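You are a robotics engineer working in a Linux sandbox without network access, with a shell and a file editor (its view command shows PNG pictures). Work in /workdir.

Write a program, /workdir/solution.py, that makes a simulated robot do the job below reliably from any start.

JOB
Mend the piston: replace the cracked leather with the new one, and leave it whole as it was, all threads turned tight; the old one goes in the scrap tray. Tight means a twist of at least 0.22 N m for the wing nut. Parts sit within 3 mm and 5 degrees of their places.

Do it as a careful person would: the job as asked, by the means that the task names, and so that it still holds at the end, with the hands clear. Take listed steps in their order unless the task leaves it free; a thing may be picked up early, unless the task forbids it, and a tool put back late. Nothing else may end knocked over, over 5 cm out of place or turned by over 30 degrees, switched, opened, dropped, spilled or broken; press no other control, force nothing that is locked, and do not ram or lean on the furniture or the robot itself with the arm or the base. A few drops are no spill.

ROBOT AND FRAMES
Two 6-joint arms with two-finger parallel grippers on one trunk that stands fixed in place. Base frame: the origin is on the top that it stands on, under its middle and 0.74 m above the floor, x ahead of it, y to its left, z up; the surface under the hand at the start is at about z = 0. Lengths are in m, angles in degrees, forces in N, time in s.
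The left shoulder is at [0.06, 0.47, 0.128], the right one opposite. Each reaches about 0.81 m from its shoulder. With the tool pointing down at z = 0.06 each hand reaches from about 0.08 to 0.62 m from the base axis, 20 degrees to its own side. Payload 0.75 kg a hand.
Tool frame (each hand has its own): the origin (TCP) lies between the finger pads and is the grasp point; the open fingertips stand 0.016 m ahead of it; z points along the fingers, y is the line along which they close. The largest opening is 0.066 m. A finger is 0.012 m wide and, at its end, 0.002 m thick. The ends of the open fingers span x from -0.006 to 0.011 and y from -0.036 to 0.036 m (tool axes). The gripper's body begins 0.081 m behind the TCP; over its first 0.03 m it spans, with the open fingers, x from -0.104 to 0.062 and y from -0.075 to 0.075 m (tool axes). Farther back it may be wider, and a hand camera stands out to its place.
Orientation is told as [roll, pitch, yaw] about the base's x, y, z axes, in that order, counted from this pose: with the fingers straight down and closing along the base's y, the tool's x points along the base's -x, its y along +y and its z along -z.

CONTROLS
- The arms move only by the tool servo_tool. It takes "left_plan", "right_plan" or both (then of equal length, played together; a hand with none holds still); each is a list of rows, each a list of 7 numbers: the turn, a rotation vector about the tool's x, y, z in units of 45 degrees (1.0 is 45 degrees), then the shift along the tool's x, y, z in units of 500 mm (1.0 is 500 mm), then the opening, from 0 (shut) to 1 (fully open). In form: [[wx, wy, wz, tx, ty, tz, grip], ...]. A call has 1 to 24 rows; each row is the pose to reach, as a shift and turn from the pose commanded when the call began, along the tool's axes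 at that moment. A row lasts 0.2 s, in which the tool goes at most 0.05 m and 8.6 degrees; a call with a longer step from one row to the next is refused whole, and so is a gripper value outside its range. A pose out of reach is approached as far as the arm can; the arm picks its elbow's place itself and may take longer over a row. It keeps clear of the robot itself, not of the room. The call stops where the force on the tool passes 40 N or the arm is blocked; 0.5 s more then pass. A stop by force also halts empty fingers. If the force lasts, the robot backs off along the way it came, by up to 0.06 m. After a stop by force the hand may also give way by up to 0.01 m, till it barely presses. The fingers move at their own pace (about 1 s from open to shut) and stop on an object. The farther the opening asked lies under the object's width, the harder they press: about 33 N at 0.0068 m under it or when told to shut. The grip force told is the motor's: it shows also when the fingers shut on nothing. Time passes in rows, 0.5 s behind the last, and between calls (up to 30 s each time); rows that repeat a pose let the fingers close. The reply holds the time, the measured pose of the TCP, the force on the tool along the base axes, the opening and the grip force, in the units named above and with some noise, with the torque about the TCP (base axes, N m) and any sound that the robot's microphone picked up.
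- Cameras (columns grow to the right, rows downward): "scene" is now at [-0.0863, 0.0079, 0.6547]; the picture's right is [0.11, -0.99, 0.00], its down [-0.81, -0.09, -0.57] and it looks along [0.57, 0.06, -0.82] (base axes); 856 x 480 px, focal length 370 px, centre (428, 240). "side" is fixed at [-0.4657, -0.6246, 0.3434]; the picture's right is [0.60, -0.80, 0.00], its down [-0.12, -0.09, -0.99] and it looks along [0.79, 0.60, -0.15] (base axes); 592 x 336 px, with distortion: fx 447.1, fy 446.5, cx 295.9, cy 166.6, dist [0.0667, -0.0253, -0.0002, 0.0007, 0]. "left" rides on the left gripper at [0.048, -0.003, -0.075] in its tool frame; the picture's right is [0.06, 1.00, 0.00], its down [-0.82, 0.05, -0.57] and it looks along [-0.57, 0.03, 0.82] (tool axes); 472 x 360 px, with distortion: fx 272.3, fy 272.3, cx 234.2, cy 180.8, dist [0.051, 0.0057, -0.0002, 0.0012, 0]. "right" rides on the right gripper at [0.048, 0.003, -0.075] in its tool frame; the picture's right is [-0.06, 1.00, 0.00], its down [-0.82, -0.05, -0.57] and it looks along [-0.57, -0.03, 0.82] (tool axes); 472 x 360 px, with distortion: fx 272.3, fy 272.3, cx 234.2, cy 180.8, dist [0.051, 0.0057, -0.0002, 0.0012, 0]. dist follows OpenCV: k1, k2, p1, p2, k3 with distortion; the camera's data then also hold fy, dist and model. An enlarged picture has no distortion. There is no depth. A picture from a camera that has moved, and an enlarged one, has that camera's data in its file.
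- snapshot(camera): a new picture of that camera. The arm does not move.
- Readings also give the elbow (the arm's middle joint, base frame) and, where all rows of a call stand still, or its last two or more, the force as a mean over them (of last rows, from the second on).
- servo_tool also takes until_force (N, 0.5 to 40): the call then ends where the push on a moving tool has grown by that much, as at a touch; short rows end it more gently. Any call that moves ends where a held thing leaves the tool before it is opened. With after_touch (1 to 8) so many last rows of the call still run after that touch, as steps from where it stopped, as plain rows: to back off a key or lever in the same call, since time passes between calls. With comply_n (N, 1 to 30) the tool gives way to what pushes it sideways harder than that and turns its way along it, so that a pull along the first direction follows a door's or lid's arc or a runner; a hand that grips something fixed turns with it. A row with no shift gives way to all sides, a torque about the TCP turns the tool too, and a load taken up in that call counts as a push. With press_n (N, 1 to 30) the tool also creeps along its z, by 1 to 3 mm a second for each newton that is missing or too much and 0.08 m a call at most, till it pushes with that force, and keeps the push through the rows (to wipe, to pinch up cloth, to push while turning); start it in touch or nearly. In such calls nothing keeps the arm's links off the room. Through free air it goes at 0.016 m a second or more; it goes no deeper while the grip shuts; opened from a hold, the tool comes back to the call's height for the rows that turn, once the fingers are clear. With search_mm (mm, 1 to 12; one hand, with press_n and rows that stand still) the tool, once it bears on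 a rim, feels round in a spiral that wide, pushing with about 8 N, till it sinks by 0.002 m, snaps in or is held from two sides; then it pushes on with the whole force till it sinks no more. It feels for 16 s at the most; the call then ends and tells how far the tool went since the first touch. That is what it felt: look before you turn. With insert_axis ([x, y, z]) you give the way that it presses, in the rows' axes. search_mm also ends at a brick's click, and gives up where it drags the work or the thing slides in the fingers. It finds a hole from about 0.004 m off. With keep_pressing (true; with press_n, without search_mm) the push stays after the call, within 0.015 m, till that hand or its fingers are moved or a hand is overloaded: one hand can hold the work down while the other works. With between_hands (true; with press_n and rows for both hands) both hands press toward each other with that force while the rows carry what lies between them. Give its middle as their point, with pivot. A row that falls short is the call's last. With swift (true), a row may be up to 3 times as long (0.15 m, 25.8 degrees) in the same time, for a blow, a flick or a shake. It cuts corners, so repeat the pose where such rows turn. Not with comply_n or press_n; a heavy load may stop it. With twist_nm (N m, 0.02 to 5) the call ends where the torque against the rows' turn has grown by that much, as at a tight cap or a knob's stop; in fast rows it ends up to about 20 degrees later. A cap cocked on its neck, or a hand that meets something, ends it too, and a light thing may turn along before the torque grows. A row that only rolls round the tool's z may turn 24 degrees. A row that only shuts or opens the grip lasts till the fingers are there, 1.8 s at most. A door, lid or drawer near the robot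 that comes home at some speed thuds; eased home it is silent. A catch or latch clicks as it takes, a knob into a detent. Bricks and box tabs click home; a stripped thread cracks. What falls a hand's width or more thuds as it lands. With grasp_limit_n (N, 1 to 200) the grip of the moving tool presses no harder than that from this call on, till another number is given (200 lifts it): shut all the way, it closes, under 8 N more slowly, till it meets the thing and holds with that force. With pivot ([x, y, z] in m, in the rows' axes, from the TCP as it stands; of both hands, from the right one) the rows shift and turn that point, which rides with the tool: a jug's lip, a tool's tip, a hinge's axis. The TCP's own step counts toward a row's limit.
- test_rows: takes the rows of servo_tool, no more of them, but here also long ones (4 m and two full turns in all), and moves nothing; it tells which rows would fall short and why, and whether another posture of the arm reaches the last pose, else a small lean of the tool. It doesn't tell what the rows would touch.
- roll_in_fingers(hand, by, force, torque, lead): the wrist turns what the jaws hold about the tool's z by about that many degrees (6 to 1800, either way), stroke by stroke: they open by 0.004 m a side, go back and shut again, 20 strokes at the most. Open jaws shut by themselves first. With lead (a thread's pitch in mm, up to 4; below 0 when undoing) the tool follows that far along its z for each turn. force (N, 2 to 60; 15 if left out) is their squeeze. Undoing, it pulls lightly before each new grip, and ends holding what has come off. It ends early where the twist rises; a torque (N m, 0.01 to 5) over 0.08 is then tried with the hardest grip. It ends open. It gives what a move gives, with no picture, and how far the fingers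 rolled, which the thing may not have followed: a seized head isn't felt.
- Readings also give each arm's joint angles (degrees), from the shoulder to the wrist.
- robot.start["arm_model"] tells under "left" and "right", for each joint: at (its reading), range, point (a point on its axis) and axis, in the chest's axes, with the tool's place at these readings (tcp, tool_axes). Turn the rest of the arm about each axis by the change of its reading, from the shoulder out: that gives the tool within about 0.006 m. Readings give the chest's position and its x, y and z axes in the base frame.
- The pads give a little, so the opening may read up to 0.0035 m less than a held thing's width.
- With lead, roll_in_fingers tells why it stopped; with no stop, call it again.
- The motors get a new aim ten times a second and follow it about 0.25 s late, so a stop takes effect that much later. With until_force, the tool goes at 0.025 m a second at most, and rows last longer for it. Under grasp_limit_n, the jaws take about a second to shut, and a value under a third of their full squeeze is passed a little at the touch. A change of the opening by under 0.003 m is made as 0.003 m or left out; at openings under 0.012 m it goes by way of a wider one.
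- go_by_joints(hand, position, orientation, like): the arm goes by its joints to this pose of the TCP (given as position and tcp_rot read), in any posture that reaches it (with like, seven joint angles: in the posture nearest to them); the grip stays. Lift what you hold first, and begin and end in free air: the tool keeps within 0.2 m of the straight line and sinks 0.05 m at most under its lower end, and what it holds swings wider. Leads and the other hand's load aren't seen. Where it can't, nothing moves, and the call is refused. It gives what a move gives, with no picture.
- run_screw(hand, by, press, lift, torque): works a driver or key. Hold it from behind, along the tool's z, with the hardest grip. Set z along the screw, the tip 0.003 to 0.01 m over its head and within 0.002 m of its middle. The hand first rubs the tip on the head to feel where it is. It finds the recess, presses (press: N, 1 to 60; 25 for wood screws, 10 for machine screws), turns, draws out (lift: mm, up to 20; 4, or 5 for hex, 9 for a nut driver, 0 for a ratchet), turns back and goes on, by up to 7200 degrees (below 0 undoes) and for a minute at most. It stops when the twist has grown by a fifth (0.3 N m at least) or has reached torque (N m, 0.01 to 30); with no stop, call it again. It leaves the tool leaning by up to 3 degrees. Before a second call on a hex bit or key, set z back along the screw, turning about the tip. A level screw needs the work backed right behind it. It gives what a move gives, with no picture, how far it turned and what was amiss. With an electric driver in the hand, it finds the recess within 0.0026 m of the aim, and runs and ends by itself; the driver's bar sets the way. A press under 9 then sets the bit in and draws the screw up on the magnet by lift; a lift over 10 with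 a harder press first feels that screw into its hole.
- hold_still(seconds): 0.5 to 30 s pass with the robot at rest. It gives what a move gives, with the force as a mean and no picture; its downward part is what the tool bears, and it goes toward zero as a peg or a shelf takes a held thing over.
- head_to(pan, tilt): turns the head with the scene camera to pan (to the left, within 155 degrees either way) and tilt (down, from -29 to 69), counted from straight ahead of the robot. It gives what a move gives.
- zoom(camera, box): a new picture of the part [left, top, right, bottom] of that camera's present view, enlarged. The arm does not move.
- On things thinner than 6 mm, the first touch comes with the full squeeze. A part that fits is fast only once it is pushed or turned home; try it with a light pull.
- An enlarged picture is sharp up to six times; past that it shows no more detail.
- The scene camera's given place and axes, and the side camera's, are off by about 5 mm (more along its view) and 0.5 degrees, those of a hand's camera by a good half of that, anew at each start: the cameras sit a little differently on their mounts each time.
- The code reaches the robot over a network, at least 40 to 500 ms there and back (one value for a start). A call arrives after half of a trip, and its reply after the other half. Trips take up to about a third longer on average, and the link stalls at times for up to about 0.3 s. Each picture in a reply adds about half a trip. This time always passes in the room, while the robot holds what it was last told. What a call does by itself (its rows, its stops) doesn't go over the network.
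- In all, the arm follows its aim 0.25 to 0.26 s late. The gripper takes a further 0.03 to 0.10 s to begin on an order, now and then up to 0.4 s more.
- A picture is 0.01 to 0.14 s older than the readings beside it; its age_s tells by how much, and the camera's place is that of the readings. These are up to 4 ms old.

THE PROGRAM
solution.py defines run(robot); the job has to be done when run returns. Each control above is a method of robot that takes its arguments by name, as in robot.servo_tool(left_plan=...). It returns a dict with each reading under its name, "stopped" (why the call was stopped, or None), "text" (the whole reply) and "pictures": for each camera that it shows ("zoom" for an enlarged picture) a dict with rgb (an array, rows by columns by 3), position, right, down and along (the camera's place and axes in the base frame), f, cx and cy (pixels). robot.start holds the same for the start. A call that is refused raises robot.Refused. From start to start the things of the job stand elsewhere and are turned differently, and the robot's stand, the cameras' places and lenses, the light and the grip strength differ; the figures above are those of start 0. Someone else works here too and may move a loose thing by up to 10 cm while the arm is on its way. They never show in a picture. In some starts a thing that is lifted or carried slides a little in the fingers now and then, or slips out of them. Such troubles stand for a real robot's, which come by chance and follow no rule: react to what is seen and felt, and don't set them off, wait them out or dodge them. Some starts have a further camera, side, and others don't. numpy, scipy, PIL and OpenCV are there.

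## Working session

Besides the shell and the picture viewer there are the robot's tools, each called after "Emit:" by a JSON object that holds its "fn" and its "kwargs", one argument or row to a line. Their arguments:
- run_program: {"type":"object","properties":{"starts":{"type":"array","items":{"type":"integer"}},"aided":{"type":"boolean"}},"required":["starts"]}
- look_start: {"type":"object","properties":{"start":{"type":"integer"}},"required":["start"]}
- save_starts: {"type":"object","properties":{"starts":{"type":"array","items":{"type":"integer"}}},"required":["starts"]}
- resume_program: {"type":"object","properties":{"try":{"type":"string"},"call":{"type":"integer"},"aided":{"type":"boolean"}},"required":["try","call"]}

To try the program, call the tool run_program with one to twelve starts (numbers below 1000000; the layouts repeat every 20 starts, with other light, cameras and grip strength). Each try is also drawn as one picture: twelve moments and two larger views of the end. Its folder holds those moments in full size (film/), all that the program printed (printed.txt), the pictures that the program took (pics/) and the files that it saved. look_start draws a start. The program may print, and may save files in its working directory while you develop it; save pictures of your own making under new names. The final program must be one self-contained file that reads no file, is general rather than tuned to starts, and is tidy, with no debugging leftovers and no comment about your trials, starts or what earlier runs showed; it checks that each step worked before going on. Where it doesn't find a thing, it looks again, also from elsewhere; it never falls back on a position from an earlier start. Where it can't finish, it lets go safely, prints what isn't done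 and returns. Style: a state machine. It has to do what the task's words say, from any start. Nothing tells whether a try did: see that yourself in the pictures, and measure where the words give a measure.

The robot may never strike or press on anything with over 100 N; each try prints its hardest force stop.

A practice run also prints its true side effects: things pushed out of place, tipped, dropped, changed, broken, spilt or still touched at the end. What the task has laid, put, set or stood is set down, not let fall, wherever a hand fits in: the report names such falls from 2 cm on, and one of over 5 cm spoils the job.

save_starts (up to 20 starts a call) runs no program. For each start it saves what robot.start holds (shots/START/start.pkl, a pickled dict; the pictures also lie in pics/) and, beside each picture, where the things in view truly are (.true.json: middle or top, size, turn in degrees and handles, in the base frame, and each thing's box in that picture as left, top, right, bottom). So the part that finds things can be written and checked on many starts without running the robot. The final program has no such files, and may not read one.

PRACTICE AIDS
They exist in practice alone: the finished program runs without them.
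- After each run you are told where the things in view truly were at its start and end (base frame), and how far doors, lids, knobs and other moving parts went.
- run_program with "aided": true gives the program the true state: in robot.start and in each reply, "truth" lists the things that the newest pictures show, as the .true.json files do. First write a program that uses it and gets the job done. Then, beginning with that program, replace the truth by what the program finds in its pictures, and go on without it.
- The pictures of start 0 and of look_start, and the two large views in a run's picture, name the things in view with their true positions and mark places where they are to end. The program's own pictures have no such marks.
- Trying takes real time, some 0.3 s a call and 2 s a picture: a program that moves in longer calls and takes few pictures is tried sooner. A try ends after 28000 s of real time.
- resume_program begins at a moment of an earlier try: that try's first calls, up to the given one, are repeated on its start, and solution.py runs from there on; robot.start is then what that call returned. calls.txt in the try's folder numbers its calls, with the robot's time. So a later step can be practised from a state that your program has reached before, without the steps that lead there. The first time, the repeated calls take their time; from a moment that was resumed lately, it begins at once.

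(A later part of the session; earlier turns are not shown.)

```bash
cd /workdir/dev; cat p5_bench.py
```

```text
from p4_see import *


# ---------------------------------------------------------------- the bench

HOVER = 0.045           # how far over a grasp the hand waits and looks
FREE_ROOM = 0.022       # a clearance that leaves nothing to wish for
OVER_ROD = 0.17         # the hand's height for looking at the piston


class Obstacle:
    """A box with rounded corners, or a cylinder, that reaches from below up to `top`."""

    def __init__(self, pose, top, radius=0.0, half=(0.0, 0.0)):
        self.pose, self.top, self.radius, self.half = pose, top, radius, np.array(half)

    def distance(self, points):
        local = self.pose.into(points)
        beside = np.linalg.norm(np.maximum(np.abs(local[..., :2]) - self.half, 0), axis=-1) - self.radius
        above = local[..., 2] - self.top
        return np.where((beside > 0) & (above > 0), np.hypot(beside, above), np.maximum(beside, above))


class Stance:
    """A pose of the hand at a part, with the width that it grips and its opening around that."""

    def __init__(self, hand, span, opening, cost):
        self.hand, self.span, self.opening, self.cost = hand, span, opening, cost
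        self.merit = None


def hull(arm, gap):
    """Points on the outside of the hand and of its load, in the tool's frame."""
    points = [(x, y, z) for x in np.linspace(-104, 62, 15) for y in np.linspace(-75, 75, 14) for z in (-81, -111)]
    points += [tuple(point[:3]) for z in np.linspace(-150, arm.wrist[2] / MM - 40, 4) for point in circle([0, 0, z], 55, 12)]
    points += [corner for side in (-1, 1) for back in range(0, 61, 10) for corner in finger(side, gap / MM)(back)]
    points = np.array(points) * MM
    if arm.load:
        rings = [circle([0, 0, z], radius, 12)[:, :3] for z in (0, arm.load.height) for radius in (arm.load.radius, 6 * MM)]
        points = np.vstack([points, arm.held.out(np.vstack(rings))])
    return points


def table_grid(step, near=0.05, far=0.56, side=0.45):
    return [upright([x, y, 0]) for x in np.arange(near, far, step) for y in np.arange(-side, side + step / 2, step)]


class Bench:
    """Where things are, and where a hand can go among them."""

    def __init__(self, shoulders):
        self.old = Part("cracked leather", CUP, 62, 28, 18, 55, 5, 66, OVERTURNED_CUP)
        self.new = Part("new leather", CUP, 62, 28, 18, 55, 5, 66)
        self.spreader = Part("spreader", SPREADER, 66, 22, 26, 25.3, 15.5, 38)
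        self.weight = Part("weight", WEIGHT, 92, 20, 14, 39.2, 3, 60, WEIGHT)
        self.nut = Part("wing nut", NUT, 106, 27, 28, 23.2, 3.5, 66)
        self.mended = [self.new, self.spreader, self.weight, self.nut]
        self.parts = [self.old] + self.mended
        self.stack = [self.old, self.spreader, self.weight, self.nut]
        self.nut_height = self.nut.seat
        self.piston = self.tray = self.leaflet = None
        self.robot = [Obstacle(upright([x, 0, 0]), top, radius)
                      for x, top, radius in ((0, 0.075, 0.05), (0, 0.14, 0.035), (-0.03, 0.25, 0.03))]
        self.robot += [Obstacle(upright([*shoulder[:2], 0]), top, radius)
                       for shoulder in shoulders for top, radius in ((0.02, 0.12), (0.085, 0.072), (0.17, 0.05))]

    def on_rod(self, z):
        return self.piston.moved(z * UP)

    def stacked(self, stack=None, nut_height=None):
        """The stack's shapes with their poses on the piston; the nut counts by its hub."""
        return [(HUB, upright((nut_height or self.nut_height) * UP)) if part is self.nut else (part.shape, upright(part.seat * UP))
                for part in (self.stack if stack is None else stack)]

    def screens(self, but):
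        """What may hide this part from a camera."""
        return piston_members(self.piston, self.stacked()) + [(part.shape, part.pose) for part in self.parts if part.pose and part is not but]

    def in_tray(self, pose):
        return pose is not None and np.all(np.abs(self.tray.into(pose.p)) < [0.065, 0.05, 0.012])

    def astray(self):
        """The topmost of the parts that have tumbled or lie where they must not, or None."""
        parts = [part for part in self.parts if part.pose and
                 (part is not self.old if self.in_tray(part.pose) else part.pose.tumbled or part.pose.p[2] > 0.01)]
        return max(parts, key=lambda part: part.middle[2], default=None)

    def obstacles(self, but=None):
        things = list(self.robot)
        if self.piston:
            things += [Obstacle(self.piston, 0.031, half=(0.04, 0.06)), Obstacle(self.piston, 0.062, 0.024),
                       Obstacle(self.piston, ROD_TIP, 0.006)]
            things += [Obstacle(self.piston, part.seat + part.height + 0.01 * (part is self.nut), part.radius) for part in self.stack]
        if self.tray:
            things += [Obstacle(self.tray * Pose([*at, 0]), 0.025, half=half) for side in (-1, 1)
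                       for at, half in (((side * 0.067, 0), (0.003, 0.055)), ((0, side * 0.052), (0.07, 0.003)))]
        if self.leaflet:
            things.append(Obstacle(self.leaflet * Pose([0.095, 0, 0.131], turn([0, -LEAFLET_SLOPE, 0])), 0.005, half=(0.165, 0.215)))
        return things + [Obstacle(upright(part.middle), part.radius if part.pose.tumbled else part.height / 2, part.radius)
                         for part in self.parts if part.pose and part is not but]

    def clearance(self, points, but=None):
        """The least distance to any obstacle, taken over the points' last axis."""
        return np.min([thing.distance(points).min(-1) for thing in self.obstacles(but)], axis=0)

    def best_of(self, arm, groups, but):
        """The best stance that the hand can come down to, or None. Later groups cost more."""
        best = None
        for group in groups:
            if best and best.merit > FREE_ROOM - 0.004 - group[0].cost:
                break
            points = hull(arm, group[0].opening)
            for stance in group:
                hand, above, roll = stance.hand, stance.hand.moved(HOVER * UP), abs(arm.roll_at(stance.hand))
                if min(arm.spare(hand), arm.spare(above)) < 0 or roll > 155 * DEG:
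                    continue
                clear = self.clearance(np.vstack([hand.towards(above, share).out(points) for share in (0, 0.5, 1)]), but)
                stance.merit = min(clear, FREE_ROOM) - 0.0015 * roll ** 2 - stance.cost
                if clear > 2 * MM and not (best and best.merit > stance.merit) and arm.can_take(hand) and arm.can_take(above):
                    best = stance
        return best

    def stance_to_take(self, arm, part, at, plain=False):
        """How to take a part: straight from above if it can be done, else leaning or in a narrower way."""
        if at.tumbled:
            return self.stance_to_right(arm, part, at)
        ways = [(np.arange(0, 360, 15), part.width, 0.0)]
        if part is self.nut:
            ways = [((-90, 90), part.width, 0.0), ((0, 180), 2 * part.radius, 0.012), ((-115, -65, 65, 115), part.width, 0.014)]
        groups = [[Stance(part.grasp(at, at.yaw + yaw * DEG, side * lean * DEG), span, min(OPEN, span + room),
                          cost + 0.002 * (room < 0.02) + (0.006 + 0.0003 * lean) * (lean > 0)) for yaw in yaws for side in {1, -1 if lean else 1}]
                  for yaws, span, cost in ways for room in (0.026, 0.009) for lean in (0, 10, 18, 26, 34)]
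        groups.sort(key=lambda group: group[0].cost)
        return self.best_of(arm, groups[:1] if plain else groups, part)

    def stance_to_right(self, arm, part, at):
        """How to take a tumbled part, across its axis, so that it can be set down as nearly upright as may be."""
        skin, stances = at.out(part.shape.skin), []
        yaws = np.arctan2(at.R[1, 2], at.R[0, 2]) + np.arange(0, 360, 180 if at.lean > 12 * DEG else 30) * DEG
        for yaw, lean, height, depth in product(yaws, np.arange(-35, 46, 10) * DEG, np.arange(3 * MM, part.height, 3 * MM), (7 * MM, 12 * MM)):
            pinch = pointing_down(at.out(height * UP), yaw, lean)
            room = pinch.p[2] - skin[:, 2].min() - MM - 5.5 * MM * np.sin(abs(lean))
            hand = pinch * Pose([-2.5 * MM, 0, min(depth, room / np.cos(lean)) - TIP])
            points = hand.into(skin)
            span = pinched(points, -1.5 * MM)
            if span > 0.02 and pinched(points, 2.5 * MM) < span + 1.5 * MM:
                cost = 0.025 * abs(tilt_left(hand.inverse() * at)) + 0.003 * abs(lean) + 0.1 * (part.height - height + depth)
                stances += [Stance(hand, span - MM, min(OPEN, np.ptp(points[:, 1]) + room), cost + 0.002 * (room < 0.01)) for room in (0.02, 0.008)]
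        return self.best_of(arm, [[stance] for stance in sorted(stances, key=lambda stance: stance.cost)], part)

    def stance_to_put(self, arm, places):
        opening, hand = min(OPEN, arm.span + 0.016), arm.footing.inverse()
        groups = [[Stance(at * hand, arm.span, opening, 0.002 * i) for at in turned(place, 15, 360)] for i, place in enumerate(places)]
        return self.best_of(arm, groups, arm.load)

    def free_spot(self, arm, taker):
        """The hand's pose for setting its load down where the taker can pick it up again."""
        part, spots = arm.load, table_grid(0.015, near=0.09, far=0.5, side=0.42)
        centres = np.array([spot.p for spot in spots])
        room = self.clearance(centres[:, None] + 0.012 * UP, part) - part.radius
        room[np.all(np.abs(self.tray.into(centres)[:, :2]) < [0.07, 0.055], axis=1)] = 0
        aside = centres - self.piston.p
        sight_line = np.r_[self.piston.p[:2] + [0.09, 0], 0]
        behind = (aside @ sight_line > 0) & (np.abs(np.cross(aside, sight_line)[:, 2]) < 0.06 * norm(sight_line))
        reaches = np.array([np.linalg.norm((centres - one.shoulder)[:, :2], axis=1) for one in (arm, taker)])
        between_arms = np.maximum(0.16 - np.abs(centres[:, 1]), 0) * (arm is taker)
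        cost = (0.5 * np.linalg.norm(aside, axis=1) + 3 * np.maximum(0.055 - room, 0) + 0.05 * behind + 0.4 * between_arms
                + 2 * np.maximum(reaches - 0.53, 0).sum(0) + 2 * np.maximum(0.27 - reaches, 0).sum(0))
        usable, options = np.flatnonzero((room > 0.015) & (reaches.max(0) < 0.69)), []
        for index in usable[np.argsort(cost[usable])][:120]:
            put = self.stance_to_put(arm, [spots[index]])
            take = put and self.stance_to_take(taker, part, upright(centres[index], (put.hand * arm.footing).yaw), plain=part is not self.old)
            if take:
                options.append((4 * (put.merit + take.merit) - cost[index], put.hand))
                if len(options) == 10 or min(put.merit, take.merit) > 0.8 * FREE_ROOM:
                    break
        if not options:
            raise Trouble(f"there is no free place for the {part.name}")
        return max(options, key=lambda option: option[0])[1]

    def travel(self, arm, goal, but=None):
        """Takes the hand to the goal, no higher than it has to go to keep clear of things."""
        start, points = arm.pose, hull(arm, arm.gap)
        roll = arm.sense * arm.q[5] + wrap(arm.roll_at(start) - arm.sense * arm.q[5])
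        swing = arm.roll_at(goal) - roll + wrap(arm.bearing(goal.out(arm.wrist)) - arm.bearing(start.out(arm.wrist)))
        length = norm((goal.p - start.p)[:2])
        shares = np.linspace(0, 1, int(max(length / 0.025, abs(swing) / (7 * DEG))) + 2)
        way = [pointing_down(start.p + share * (goal.p - start.p), start.yaw + share * swing) for share in shares]
        way, shares = [start] + way + [goal], np.r_[0, shares, 1]
        heights = []
        for pose in way:
            options = [arm.within_reach(pose.at_height(z)) for z in np.arange(pose.p[2], max(0.22, pose.p[2] + MM), 0.008)]
            clear = self.clearance(np.array([option.out(points) for option in options]), but)
            heights.append(options[np.argmax(np.minimum(clear, 0.014))].p[2])
        fall = np.abs(shares[:, None] - shares) * length
        heights = np.max(np.array(heights) - 1.2 * np.maximum(fall - 0.026, 0), axis=1)
        arm.move(*[arm.within_reach(pose.at_height(z)) for pose, z in zip(way, heights)], goal)
```

```bash
cd /workdir/dev; sed -n 1,340p p6_job.py
```

```text
from p5_bench import *


# ---------------------------------------------------------------- looking the bench over

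class Lookout:
    """Finds things with the head's camera and enters them on the bench."""

    def __init__(self, robot, bench):
        self.robot, self.bench = robot, bench
        self.fix = Pose()       # from where the camera is told to be to where it is
        self.aim = self.whole = self.first = None

    def face(self, pan, tilt):
        if self.aim != (pan, tilt):
            self.robot.head_to(pan=pan, tilt=tilt)
            self.aim = (pan, tilt)
        self.whole = self.view_of(self.robot.snapshot(camera="scene")["pictures"]["scene"])

    def view_of(self, picture):
        view = View(picture, self.fix * camera_pose(picture))
        view.screens = piston_members(self.bench.piston, self.bench.stacked()) if self.bench.piston else []
        return view

    def close_up(self, centre, radius):
        return self.view_of(zoom(self.robot, "scene", self.whole.pose.into(centre), radius))

    def survey(self, carried):
        """Looks for everything that is not in a hand, from other sides too if something is missing.

        Gives the parts that are not found standing, and those that may have tumbled.
        """
        bench = self.bench
        wanted = None
        for pan, tilt in ((0, 55), (32, 50), (-32, 50), (0, 67)):
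            self.face(pan, tilt)
            if wanted is None and (bench.piston or self.find_piston()):
                self.first = self.first or self.whole
                self.read_stack(carried)
                loose = [part for part in bench.parts if part not in bench.stack + carried]
                fallen = [part for part in loose if (part.pose.tumbled if part.pose else part.last is not None)]
                wanted = [part for part in loose if part not in fallen]
                bench.tray = bench.leaflet = None
            if wanted is not None:
                bench.tray = bench.tray or self.find_tray()
                bench.leaflet = bench.leaflet or self.find_leaflet()
                wanted = self.find_parts(wanted)
                if bench.tray and not wanted:
                    break
        if wanted is None or not bench.tray:
            raise Trouble(f"the {'piston' if wanted is None else 'scrap tray'} is not found")
        return fallen + wanted

    def find_piston(self):
        bench, wide = self.bench, self.close_up([0.27, 0, 0.03], 0.26)
        round_parts = Shape([Raised(solid, at.p[2] / MM) for shape, at in [(ROD, Pose())] + bench.stacked() for solid in shape.solids])
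        for _, guess in matches(wide, round_parts, table_grid(0.06, near=0.1, far=0.5, side=0.36), 0.04, [], 1.5)[:4]:
            view = self.close_up(guess.p + 0.05 * UP, 0.085)
            for _, block in matches(view, BLOCK, turned(guess.moved(rotation=-90 * DEG * UP), 3), 0.012, [(round_parts, guess)])[:1]:
                seen, borne = fit_piston(view, block, bench.stacked(), WIDE)
                if borne.mean() > 0.5:
                    bench.piston = upright([*seen.p[:2], 0], seen.yaw)
                    self.fix = Pose(bench.piston.p - seen.p) * self.fix
                    self.face(*self.aim)
                    return True
        return False

    def read_stack(self, carried):
        """Settles whether a part that went missing is on the rod."""
        bench = self.bench
        lost = [part for part in bench.parts if part not in carried and not part.pose and part.last is not None
                and all(part.seat > under.seat for under in bench.stack)]
        if lost:
            view = self.close_up(bench.on_rod(0.08).p, 0.07)
            view.screens = []
            options = [(bench.stack + extra, height) for extra in [[]] + [[part] for part in lost]
                       for height in (NUT_HEIGHTS if bench.nut in bench.stack + extra else [bench.nut_height])]
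            bench.stack, bench.nut_height = max(options, key=lambda option: support(fit_piston(view, bench.piston, bench.stacked(*option))[1]))
            self.face(*self.aim)

    def find_tray(self):
        for guess in red_patches(self.whole):
            view = self.close_up(guess.p, 0.11)
            for _, pose in matches(view, TRAY, turned(guess, 3), 0.03, view.screens)[:1]:
                pose, borne = refine(view, TRAY, pose, spread_of(10, 1, 0.3, 5), view.screens)
                if borne > 0.35:
                    return upright([*pose.p[:2], 0], pose.yaw)
        return None

    def find_leaflet(self):
        guesses = [pose.moved(rotation=yaw * DEG * UP) for pose in table_grid(0.1, near=0.25, far=0.7) for yaw in range(-45, 46, 3)]
        for score, pose in matches(self.whole, LEAFLET, guesses, 0.07, [])[:1]:
            if score > 0.4:
                return refine(self.whole, LEAFLET, pose, spread_of(20, 1, 0.2, 3), [])[0]
        return None

    def find_parts(self, wanted):
        """Finds these parts, first where they last stood. Gives those that are still missing."""
        missing = [part for part in wanted if not (part.pose and self.confirm(part, part.pose))]
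        for part in missing:
            part.pose = None
        wide = self.close_up([0.25, 0.25 * np.tan(self.aim[0] * DEG), 0], 0.26) if missing else None
        for part in missing:
            found = matches(wide, HUB if part.shape is NUT else part.shape, table_grid(0.06), 0.04, wide.screens, 1.2)
            tried = [other.pose for other in self.bench.parts if other.pose]
            for _, guess in found:
                if len(tried) < 8 and all(norm((guess.p - pose.p)[:2]) > 0.025 for pose in tried):
                    tried.append(guess)
                    if self.confirm(part, guess):
                        break
        return [part for part in missing if not part.pose]

    def confirm(self, part, guess):
        view = self.close_up(guess.p + 0.01 * UP, 0.05)
        pose, borne = find_standing(view, part.shape, [guess], 0.015, view.screens, spread_of(10, 1.5, 1, 5))
        if borne < 0.5 or not self.could_be(part, view, pose):
            return False
        part.seen_at(upright(pose.p, pose.yaw))
        return True

    def could_be(self, part, view, pose):
        """Whether a match is of the right colour, and not one of the other things."""
        bench, middle = self.bench, pose.out(part.shape.middle)
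        others = [bench.on_rod(0.058).p] + [at.out(shape.middle) for shape, at in bench.screens(part)[2:]]
        return (min(norm(middle - other) for other in others) > 0.012
                and (part not in (bench.old, bench.new) or is_orange(view, pose) == (part is bench.new)))

    def likely_spots(self, part):
        """Spots on the table, on the block and on the stack at which a lost part may lie; the likeliest first."""
        bench = self.bench
        self.face(0, 55)
        view, block = self.whole, Obstacle(bench.piston, 0.1, half=(0.04, 0.06))
        pixels = np.vstack([changed_places(self.first, view), view.pixels(bench.on_rod(ROD_TIP).p)])
        known = [other.middle for other in bench.parts if other.pose and other is not part]
        spots = [spot - 0.012 * UP for spot in view.on_level(pixels, 0.012)
                 if block.distance(spot) > -0.005 and bench.clearance(spot[None], part) > -0.02]
        spots += [spot - 0.012 * UP for spot in view.on_level(pixels, 0.042) if block.distance(spot) < 0.01]
        spots = [spot for i, spot in enumerate(spots) if all(norm(spot - other) > 0.02 for other in known + spots[:i])]
        last = bench.piston.p if part.last is None else part.last
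        return sorted(spots + [bench.on_rod(0.1).p], key=lambda spot: norm((spot - last)[:2]))

    def search(self, part, spots, look):
        """Tries these spots for a part that may lie in any way; `look` gives a view of one. Tells whether it is found."""
        fits = []
        for spot in spots:
            view = look(spot + 0.015 * UP, 0.065)
            pose, borne = find_lying(view, part.shape, lying(part.shape, spot), 0.03, view.screens + self.bench.screens(part))
            if borne > 0.6 and self.could_be(part, view, pose):
                fits.append((grounded(view, part.shape, pose), borne))
                if borne > 0.72:
                    break
        if fits:
            part.seen_at(best_fit(fits)[0])
        return bool(fits)


# ---------------------------------------------------------------- the job

class Job:
    """The state machine. Each state is a method that gives the next state, or None at the end."""

    MAX_TROUBLES = 20

    def __init__(self, robot):
        self.left, self.right = self.arms = [Arm(robot, side) for side in ("left", "right")]
        self.bench = Bench([arm.shoulder for arm in self.arms])
        self.lookout = Lookout(robot, self.bench)
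        self.tight = False
        self.troubles = 0

    def run(self):
        state = self.survey
        while state:
            try:
                state = state()
            except Exception as trouble:
                print("Trouble:", trouble)
                self.troubles += 1
                state = self.recover if self.troubles <= self.MAX_TROUBLES else self.give_up
        print("Not done: " + "; ".join(self.undone()) if self.undone() else "The piston is mended.")

    def undone(self):
        bench = self.bench
        items = [f"the {part.name} is not on the piston" for part in bench.mended if part not in bench.stack]
        items += ["the cracked leather is not in the tray"] * (not (bench.tray and bench.in_tray(bench.old.pose)))
        return items + ["the wing nut is not tight"] * (not self.tight)

    # states

    def survey(self):
        for arm in self.arms:
            self.rest(arm)
        lookout = self.lookout
        for part in lookout.survey([arm.load for arm in self.arms if arm.load]):
            part.pose, spots = None, lookout.likely_spots(part)
            if not (lookout.search(part, spots[:10], lookout.close_up) or lookout.search(part, spots[:4], self.peer_at)):
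                self.troubles += self.MAX_TROUBLES // 4
                raise Trouble(f"the {part.name} is not found")
        return self.decide

    def decide(self):
        bench = self.bench
        if any(arm.load for arm in self.arms):
            return self.deliver
        if bench.astray():
            return self.fetch
        if bench.stack != bench.mended[:len(bench.stack)]:
            return self.unscrew if bench.stack[-1] is bench.nut else self.take_off
        if bench.stack != bench.mended or not bench.in_tray(bench.old.pose):
            return self.fetch
        return self.inspect if self.tight else self.tighten

    def deliver(self):
        bench, arm = self.bench, self.carrier()
        if arm.load is bench.old:
            return self.scrap if bench.stance_to_put(arm, self.tray_places()) else self.park
        due = bench.stack + [arm.load] == bench.mended[:len(bench.stack) + 1]
        askew = -arm.held.R[2, 2] < np.cos((4 if arm.load is bench.nut else 8) * DEG)
        crosswise = arm.load is bench.nut and abs(arm.held.R[0, 1]) < np.cos(12 * DEG)
        return self.fit if due and arm is self.left and not (askew or crosswise or arm.misfit) else self.park

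    def unscrew(self):
        bench, arm = self.bench, self.left
        self.tight = False
        self.grip_nut(-60 * DEG)
        for stroke in range(24):
            stopped = self.turn_nut(90 * DEG, 22 * DEG, 0.3 if bench.nut_height > bench.nut.seat + PITCH else 1.0)
            if bench.nut_height > THREAD_TOP + 0.5 * PITCH and self.nut_lifts():
                self.lift_off(bench.nut)
                return self.deliver
            self.regrip_nut(-np.pi * (arm.q[5] > 20 * DEG), look=stroke == 0 or stopped)
        raise Trouble("the wing nut does not come off")

    def take_off(self):
        bench, arm = self.bench, self.left
        part = bench.stack[-1]
        grasp = part.grasp(bench.on_rod(part.seat), self.yaw_at_piston())
        self.over_piston(grasp.yaw)
        arm.jaws(part.opening)
        self.reach(arm, grasp.at_height(ROD_TIP + TIP + 0.004), along=3 * MM)
        self.reach(arm, grasp)
        self.close_on(arm, part, part.width)
        self.lift_off(part)
        return self.deliver

    def park(self):
        bench, arm = self.bench, self.carrier()
        part = arm.load
        self.look_in_hand(arm)
        taker = self.left if part is not bench.old else self.right if arm is self.left else self.left
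        self.set_down(arm, bench.free_spot(arm, taker))
        return self.decide if part.pose else self.survey

    def scrap(self):
        bench, arm = self.bench, self.carrier()
        self.look_in_hand(arm)
        stance = bench.stance_to_put(arm, self.tray_places())
        if not stance:
            raise Trouble("the tray is out of reach")
        place, yaw = bench.tray.inverse() * stance.hand, stance.hand.yaw
        bench.travel(arm, arm.within_reach(pointing_down(upright(bench.tray.p, yaw).out([-0.035, 0, 0.12]), yaw)))
        view = hand_view(arm, bench.tray.p, 0.12)
        guesses = [bench.tray.moved(z * MM * UP, yaw * DEG * UP) for z in (-6, 0, 6) for yaw in (-4, -2, 0, 2, 4)]
        fits = [refine(view, TRAY, pose, spread_of(10, 5, 1, 3), view.screens) for _, pose in matches(view, TRAY, guesses, 0.025, view.screens)[:3]]
        tray, borne = best_fit(fits)
        if borne < 0.35:
            raise Trouble("the tray is not where it was")
        bench.tray = upright(tray.p, tray.yaw)
        self.set_down(arm, bench.tray * place)
        return self.survey

    def fetch(self):
        bench = self.bench
        part = bench.astray() or (bench.mended[len(bench.stack)] if bench.in_tray(bench.old.pose) else bench.old)
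        arms = self.arms[::-1] if part is bench.old and bench.tray.p[1] < 0.05 else self.arms
        arm = next((arm for arm in arms if bench.stance_to_take(arm, part, part.pose)), None)
        if not arm:
            raise Trouble(f"no hand can get at the {part.name}")
        self.make_ready(arm)
        stance = self.home_in(arm, part)
        self.reach(arm, stance.hand, across=1.5 * MM)
        at, part.pose = part.pose, None
        self.close_on(arm, part, stance.span)
        self.take(arm, part, at)
        arm.move(arm.within_reach(arm.pose.moved(HOVER * UP)))
        self.look_in_hand(arm)
        return self.deliver

    def fit(self):
        bench, arm = self.bench, self.left
        part = arm.load
        seat = THREAD_TOP if part is bench.nut else part.seat
        at, arm.misfit = self.lined_up(part), True
        for nudge in ((0, 0), (0, 0), (2, 0), (-2, 0), (0, 2), (0, -2)):
            self.aim_at_rod(at)
            hand = at.moved([*np.array(nudge) * MM, 0]) * arm.held.inverse()
            self.reach(arm, hand.moved((ROD_TIP + 0.006) * UP), across=0.5 * MM, along=2 * MM)
            arm.press(hand.moved(max(ROD_TIP - 0.011, seat - 0.002) * UP), step=0.003)
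            if (arm.pose * arm.held).p[2] < ROD_TIP - (1.7 if part is bench.nut else 5) * MM:
                break
            arm.move(arm.pose.moved(0.014 * UP), step=0.01)
        else:
            raise Trouble(f"the {part.name} does not go on the rod")
        if part is bench.nut:
            arm.load, bench.nut_height = None, THREAD_TOP
            bench.stack.append(part)
            return self.screw_down
        for _ in range(3):
            if arm.press(hand.moved((seat - 0.004) * UP), step=0.007) < 0.009:
                break
        else:
            raise Trouble(f"the {part.name} sticks on the rod")
        arm.release(part.opening)
        bench.stack.append(part)
        arm.move(arm.pose.at_height(ROD_TIP + TIP + 0.012), step=0.015)
        self.over_piston(arm.pose.yaw)
        return self.decide

    def tighten(self):
        self.grip_nut(60 * DEG)
        return self.screw_down

    def screw_down(self):
        bench, arm = self.bench, self.left
        for stroke in range(26):
            near = bench.nut_height < bench.nut.seat + PITCH
            if self.turn_nut(-90 * DEG, (11 if near else 22) * DEG, 0.2) or arm.torque[2] > 0.25:
                return self.pull_tight
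            self.regrip_nut(np.pi, look=stroke in (1, 13, 19))
        raise Trouble("the wing nut does not seat")

    def pull_tight(self):
        arm, readings = self.left, [0.0]
        while arm.q[5] > -165 * DEG and min(readings[-2:]) < TIGHT:
            arm.roll(0.0 if readings[-1] >= TIGHT else -2.5 * DEG, rest=2)
            readings.append(arm.torque[2])
        self.tight = min(readings[-2:]) >= TIGHT
        arm.slacken()
        arm.release()
        arm.move(arm.within_reach(arm.pose.at_height(OVER_ROD)), step=0.015)
```

```bash
cd /workdir/dev; sed -n 341,700p p6_job.py
```

```text
        if not self.tight:
            raise Trouble("the wing nut is not tight yet")
        return self.decide

    def inspect(self):
        bench = self.bench
        self.over_piston(self.yaw_at_piston())
        if self.see_nut().p[2] > bench.nut.seat + 2 * MM:
            print("The wing nut is tight before it is down.")
            self.troubles += 1
            return self.unscrew if self.troubles <= self.MAX_TROUBLES else self.give_up
        self.survey()
        return self.decide if self.undone() else None

    def recover(self):
        """Gets both hands free and clear of things; a part that is still held stays in the hand."""
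        for arm in self.arms:
            if arm.load:
                arm.load.last = arm.pose.p
            if arm.grip == 0:
                arm.jaws(0)
                if not (arm.load and arm.grips()):
                    arm.release(min(OPEN, arm.gap + 0.012) if arm.gap > 0.01 else 0.03)
            self.withdraw(arm)
        return self.survey

    def give_up(self):
        """Sets down what is held and takes the hands away. Each step is tried even if the one before failed."""
        for arm in self.arms:
            for step in (self.withdraw, self.put_aside, self.lower, Arm.release, self.rest):
                try:
                    step(arm)
                except Exception as trouble:
                    print("Trouble:", trouble)

    # getting about

    def carrier(self):
        return self.left if self.left.load else self.right

    def rest(self, arm):
        home = pointing_down([arm.shoulder[0] + 0.24, arm.shoulder[1], 0.22])
        if norm(arm.pose.p - home.p) > 0.02:
            self.withdraw(arm)
            if not self.bench.piston and arm.pose.p[0] > home.p[0]:
                home = home.at_height(arm.pose.p[2])
            self.bench.travel(arm, home.at_height(max(home.p[2], 0.3 * (not self.bench.piston))))

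    def withdraw(self, arm):
        """Rises straight up, off the rod or from among the things on the table."""
        pose, piston = arm.pose, self.bench.piston
        on_rod = piston and norm((pose.p - piston.p)[:2]) < 0.03
        height = ROD_TIP + TIP + 0.025 if on_rod else 0.065
        if pose.p[2] < height - 0.005:
            arm.move(arm.within_reach(pose.at_height(height)), step=0.012, free=False)

    def make_ready(self, arm):
        """Sends the other arm out of the way and, the first time, calibrates this one."""
        self.rest(self.right if arm is self.left else self.left)
        if not arm.calibrated:
            self.calibrate(arm)

    def reach(self, arm, goal, across=0.8 * MM, along=1.0 * MM):
        arm.move(goal, step=0.015)
        if not (arm.settle(goal, across, along) or arm.settle(goal, across + MM, along + 1.5 * MM, 4)):
            raise Trouble(f"the {arm.side} hand does not get to its place")

    def yaw_at_piston(self):
        return self.left.bearing(self.bench.piston.p) + 60 * DEG

    def over_piston(self, yaw):
        arm = self.left
        self.make_ready(arm)
        self.bench.travel(arm, arm.within_reach(pointing_down(self.bench.on_rod(OVER_ROD).p, yaw)))
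        if arm.grip < 1:
            arm.jaws(OPEN)
        self.sight(arm)

    # looking with the hands' cameras

    def calibrate(self, arm):
        """Learns how the camera sits on the hand, and how the hand truly stands to the piston."""
        piston = self.bench.piston
        arm.jaws(OPEN)
        for back, height in ((0.05, 0.21), (0.09, 0.2), (0.02, 0.22)):
            yaw = arm.bearing(piston.p)
            self.bench.travel(arm, arm.within_reach(pointing_down(upright(piston.p, yaw).out([-back, 0, height]), yaw)))
            arm.mount = arm.read_mount
            shift, borne = fit_fingertips(hand_view(arm, arm.pose.out([0, 0, 0.01]), 0.034), arm.gap)
            if borne > 0.5:
                arm.mount = arm.mount.moved(shift)
            if self.try_sight(arm, WIDE) and borne > 0.5:
                break
        else:
            raise Trouble(f"the {arm.side} hand's camera does not show the piston")
        self.sight(arm)
        if arm is self.left:
            self.centre_jaws(arm)
        arm.calibrated = True

    def centre_jaws(self, arm):
        """Two sights with only the wrist turned between them tell how the jaws sit on its axis."""
        piston = self.bench.piston
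        self.bench.travel(arm, arm.within_reach(pointing_down(self.bench.on_rod(OVER_ROD).p, arm.bearing(piston.p) + 75 * DEG)))
        self.sight(arm)
        first = arm.pose.R
        arm.roll(-150 * DEG)
        error = self.sight(arm)
        slip = np.linalg.lstsq((arm.pose.R - first)[:2, :2], np.c_[error[:2], error[3:5]], rcond=None)[0]
        pose = arm.pose
        arm.jaw = arm.jaw * Pose([*slip[:, 0], 0], turn([*slip[:, 1], 0]))
        arm.correct(arm.pose.error_to(pose))

    def try_sight(self, arm, spread=NEAR):
        """Corrects the arm by a look at the piston. Gives the error that was found, or None."""
        bench = self.bench
        view = hand_view(arm, bench.on_rod(0.06).p, 0.11 if spread is WIDE else 0.075)
        seen, borne = fit_piston(view, bench.piston, bench.stacked(), spread)
        if len(borne) < 60 or borne.mean() < 0.5:
            return None
        error = view.hand.error_to(bench.piston * seen.inverse() * view.hand)
        arm.correct(error)
        return list(error)

    def sight(self, arm):
        error = self.try_sight(arm) or (self.try_sight(arm, WIDE) and self.try_sight(arm))
        if not error:
            raise Trouble("the piston does not look as it should")
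        return np.array(error)

    def peer_at(self, centre, radius):
        """The left hand's view of a place from above."""
        arm = self.left
        self.make_ready(arm)
        above = pointing_down([*centre[:2], max(OVER_ROD, centre[2] + 0.09)], arm.bearing(centre))
        self.bench.travel(arm, arm.within_reach(above))
        if not arm.load:
            arm.jaws(OPEN)
        return hand_view(arm, centre, radius)

    def see_nut(self):
        """The nut's pose on the rod."""
        bench, arm = self.bench, self.left
        view = hand_view(arm, bench.on_rod(0.125).p, 0.036)
        guesses = [pose for z in NUT_HEIGHTS for pose in turned(bench.on_rod(z), 6)]
        fits = [refine(view, NUT, pose, spread_of(0.7, 3, 0.5, 5), view.screens)
                for _, pose in matches(view, NUT, guesses, 1.5 * MM, view.screens)[:3]]
        pose, borne = best_fit(fits)
        if borne < 0.4:
            raise Trouble("the wing nut is not seen on the rod")
        if abs(pose.p[2] - min(bench.nut_height, THREAD_TOP)) > 1.5 * MM:
            bench.nut_height = float(np.clip(pose.p[2], bench.nut.seat, THREAD_TOP))
        return pose

    def look_in_hand(self, arm):
        view = hand_view(arm, (arm.pose * arm.held).out([0, 0, arm.load.height * 0.6]), arm.load.radius + 0.011)
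        held, borne = find_held(view, arm.load.shape, arm.held)
        if borne > 0.4:
            arm.held = held
        return borne > 0.4

    def home_in(self, arm, part):
        """Comes down to just over a part on the table, following it by sight. Gives the stance for the grasp."""
        for _ in range(4):
            stance = self.bench.stance_to_take(arm, part, part.pose)
            if not stance:
                raise Trouble(f"the {arm.side} hand cannot get at the {part.name}")
            arm.jaws(stance.opening)
            self.bench.travel(arm, stance.hand.moved(HOVER * UP), part)
            over = part.top - stance.hand.out(TIP * UP)[2]
            if self.still_there(arm, part, stance):
                self.reach(arm, stance.hand.moved((over + 0.008) * UP), across=3 * MM, along=3 * MM)
                if self.still_there(arm, part, stance):
                    self.reach(arm, stance.hand.moved((over + 0.003) * UP), across=1.2 * MM, along=2.5 * MM)
                    return stance
                arm.move(arm.within_reach(arm.pose.moved(0.03 * UP)))
        raise Trouble(f"the {part.name} does not keep still")

    def still_there(self, arm, part, stance):
        """Looks at the part and moves the stance with it. False if it is so far off as to need a new stance."""
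        before, middle, view = part.pose, part.middle, hand_view(arm, part.middle, 0.055)
        if before.tumbled:
            guesses = [before.moved(z * UP) for z in (-0.012, 0, 0.012)]
            pose, borne = find_lying(view, part.shape, guesses, 0.025, view.screens + self.bench.screens(part))
        else:
            pose, borne = find_standing(view, part.shape, around(before, 0.018, 1), 0.011, view.screens, spread_of(10, 3, 1, 5))
        if borne < 0.5:
            raise Trouble(f"the {part.name} is not where it was")
        if before.tumbled:
            part.seen_at(pose)
            swing = np.cross(before.R[:, 2], part.pose.R[:, 2])
        else:
            swing = wrap(pose.yaw - before.yaw, np.pi) * (part.shape is NUT) * UP
            part.seen_at(upright(pose.p, before.yaw + swing[2]))
        stance.hand = Pose(part.middle, turn(swing)) * stance.hand.moved(-middle)
        return norm(part.middle - middle) < 0.012 and norm(swing) < 12 * DEG and norm(swing[:2]) < 4 * DEG

    def lined_up(self, part):
        """How the held part is to stand over the rod, so that the arm has it easy."""
        bench, arm = self.bench, self.left
        wish = 90 * DEG if part is bench.nut else 60 * DEG

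        def cost(at):
            hand = at.moved(0.13 * UP) * arm.held.inverse()
            spare = min(arm.spare(hand), arm.spare(self.past_rod(at)) + 0.006)
            return abs(arm.roll_at(hand) - wish) + 200 * max(0.0, 0.002 - spare)
        return min(turned(bench.piston, 5, 360), key=cost)

    def past_rod(self, at):
        """The hand's pose from which its camera sees the rod's end behind the held part."""
        hand = at.moved((ROD_TIP + 0.022) * UP) * self.left.held.inverse()
        return hand.moved(turn(hand.yaw * UP) @ [0.031, 0, 0])

    def aim_at_rod(self, at):
        """Looks at the part in the fingers and at the rod's end, and brings the one over the other."""
        arm, piston = self.left, self.bench.piston
        self.bench.travel(arm, arm.within_reach(self.past_rod(at)))
        if not self.look_in_hand(arm):
            raise Trouble(f"the {arm.load.name} is not seen in the hand")
        view = hand_view(arm, piston.p + ROD_TIP * UP, 0.045)
        for score, seen in matches(view, ROD_END, [piston], 4.5 * MM, view.screens, 1.5):
            if score > 0.3:
                arm.correct(np.r_[piston.p - seen.p, 0, 0, 0])
        arm.move(at.moved((ROD_TIP + 0.018) * UP) * arm.held.inverse())

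    # handling

    def close_on(self, arm, part, span):
        arm.jaws(0)
        arm.span, part.last = span, arm.pose.p
        if not arm.grips():
            raise Trouble(f"the fingers have not got the {part.name}")

    def take(self, arm, part, at):
        arm.load, arm.held = part, arm.pose.inverse() * at
        arm.held.p[1], arm.misfit = 0.0, False

    def lift_off(self, part):
        bench, arm = self.bench, self.left
        at = self.nut_in_fingers() if part is bench.nut else bench.on_rod(part.seat)
        self.take(arm, part, at)
        bench.stack.remove(part)
        for _ in range(5):
            arm.move(upright(bench.on_rod(ROD_TIP + 0.016).p, at.yaw) * arm.held.inverse(), step=0.008)
            self.look_in_hand(arm)
            if (arm.pose * arm.held).p[2] > ROD_TIP + 0.006:
                return
        raise Trouble(f"the {part.name} sticks on the rod")

    def set_down(self, arm, hand):
        """Puts the load on the table or in the tray, where it would be with the hand at this pose."""
        part, place = arm.load, hand * arm.footing
        self.bench.travel(arm, hand.moved(HOVER * UP))
        self.look_in_hand(arm)
        hand = place * arm.footing.inverse()
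        self.reach(arm, hand.moved(0.008 * UP), across=2 * MM, along=3 * MM)
        for depth in (0.004, 0.008, 0.012):
            if arm.press(hand.moved(-depth * UP)) > 2.2 * MM:
                break
        else:
            raise Trouble(f"nothing takes the {part.name}'s weight")
        at = arm.pose * arm.footing
        arm.release(min(OPEN, arm.span + 0.016))
        part.seen_at(upright([*at.p[:2], place.p[2]], at.yaw))
        if abs(tilt_left(arm.held)) > 12 * DEG:
            part.pose = None
        arm.move(arm.within_reach(arm.pose.moved(HOVER * UP)))

    def put_aside(self, arm):
        if arm.load and arm.grips():
            self.set_down(arm, self.bench.free_spot(arm, arm))

    def lower(self, arm):
        """Takes the load straight down until something bears it."""
        while arm.load and arm.grips() and arm.pose.p[2] > 0.01:
            if arm.press(arm.pose.moved(-0.008 * UP)) > 0.004:
                break

    def tray_places(self):
        return [self.bench.tray * Pose([x, 0, TRAY_FLOOR]) for x in (0, -0.012, 0.012)]

    def nut_grasp(self, yaw):
        return self.bench.nut.grasp(self.bench.on_rod(min(self.bench.nut_height, THREAD_TOP)), yaw)

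    def grip_nut(self, roll):
        """Takes the nut by its hub, between the wings, with the wrist about at this angle."""
        bench, arm = self.bench, self.left
        wish = arm.bearing(bench.piston.p) + roll
        self.over_piston(wish)
        yaw = wish + wrap(self.see_nut().yaw + 90 * DEG - wish, np.pi)
        bench.travel(arm, arm.within_reach(pointing_down(bench.on_rod(OVER_ROD).p, yaw)))
        self.reach(arm, self.nut_grasp(yaw))
        self.close_on(arm, bench.nut, bench.nut.width)

    def turn_nut(self, until, pace, twist):
        """Turns the nut until the wrist is at this angle, following the thread. Tells whether a twist stopped it."""
        bench, arm = self.bench, self.left
        before = arm.q[5]
        stopped = arm.roll(until - before, PITCH * (until - before) / (2 * np.pi), pace, twist_nm=twist)
        bench.nut_height = max(bench.nut.seat, bench.nut_height + PITCH * (arm.q[5] - before) / (2 * np.pi))
        return bool(stopped)

    def regrip_nut(self, back, look):
        arm = self.left
        arm.jaws(OPEN)
        arm.roll(back)
        yaw = arm.pose.yaw
        if look:
            wish = yaw - 0.3 * arm.q[5]
            yaw = wish + wrap(self.see_nut().yaw + 90 * DEG - wish, np.pi)
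            arm.roll(yaw - arm.pose.yaw)
        arm.settle(self.nut_grasp(yaw), 1.2 * MM, 1.2 * MM)
        self.close_on(arm, self.bench.nut, self.bench.nut.width)

    def nut_lifts(self):
        """Whether the nut is off its thread: it is seen to come along with a light pull."""
        arm = self.left
        held = arm.pose.inverse() * self.nut_in_fingers()
        arm.press(arm.pose.moved(0.007 * UP))
        held, borne = find_held(hand_view(arm, self.bench.on_rod(0.135).p, 0.038), NUT, held)
        return arm.grips() and borne > 0.4 and (arm.pose * held).p[2] > THREAD_TOP + 2.5 * MM

    def nut_in_fingers(self):
        hand = self.left.pose
        return upright(hand.p - (self.bench.nut.grip + TIP) * UP, hand.yaw + 90 * DEG)


def run(robot):
    Job(robot).run()
```

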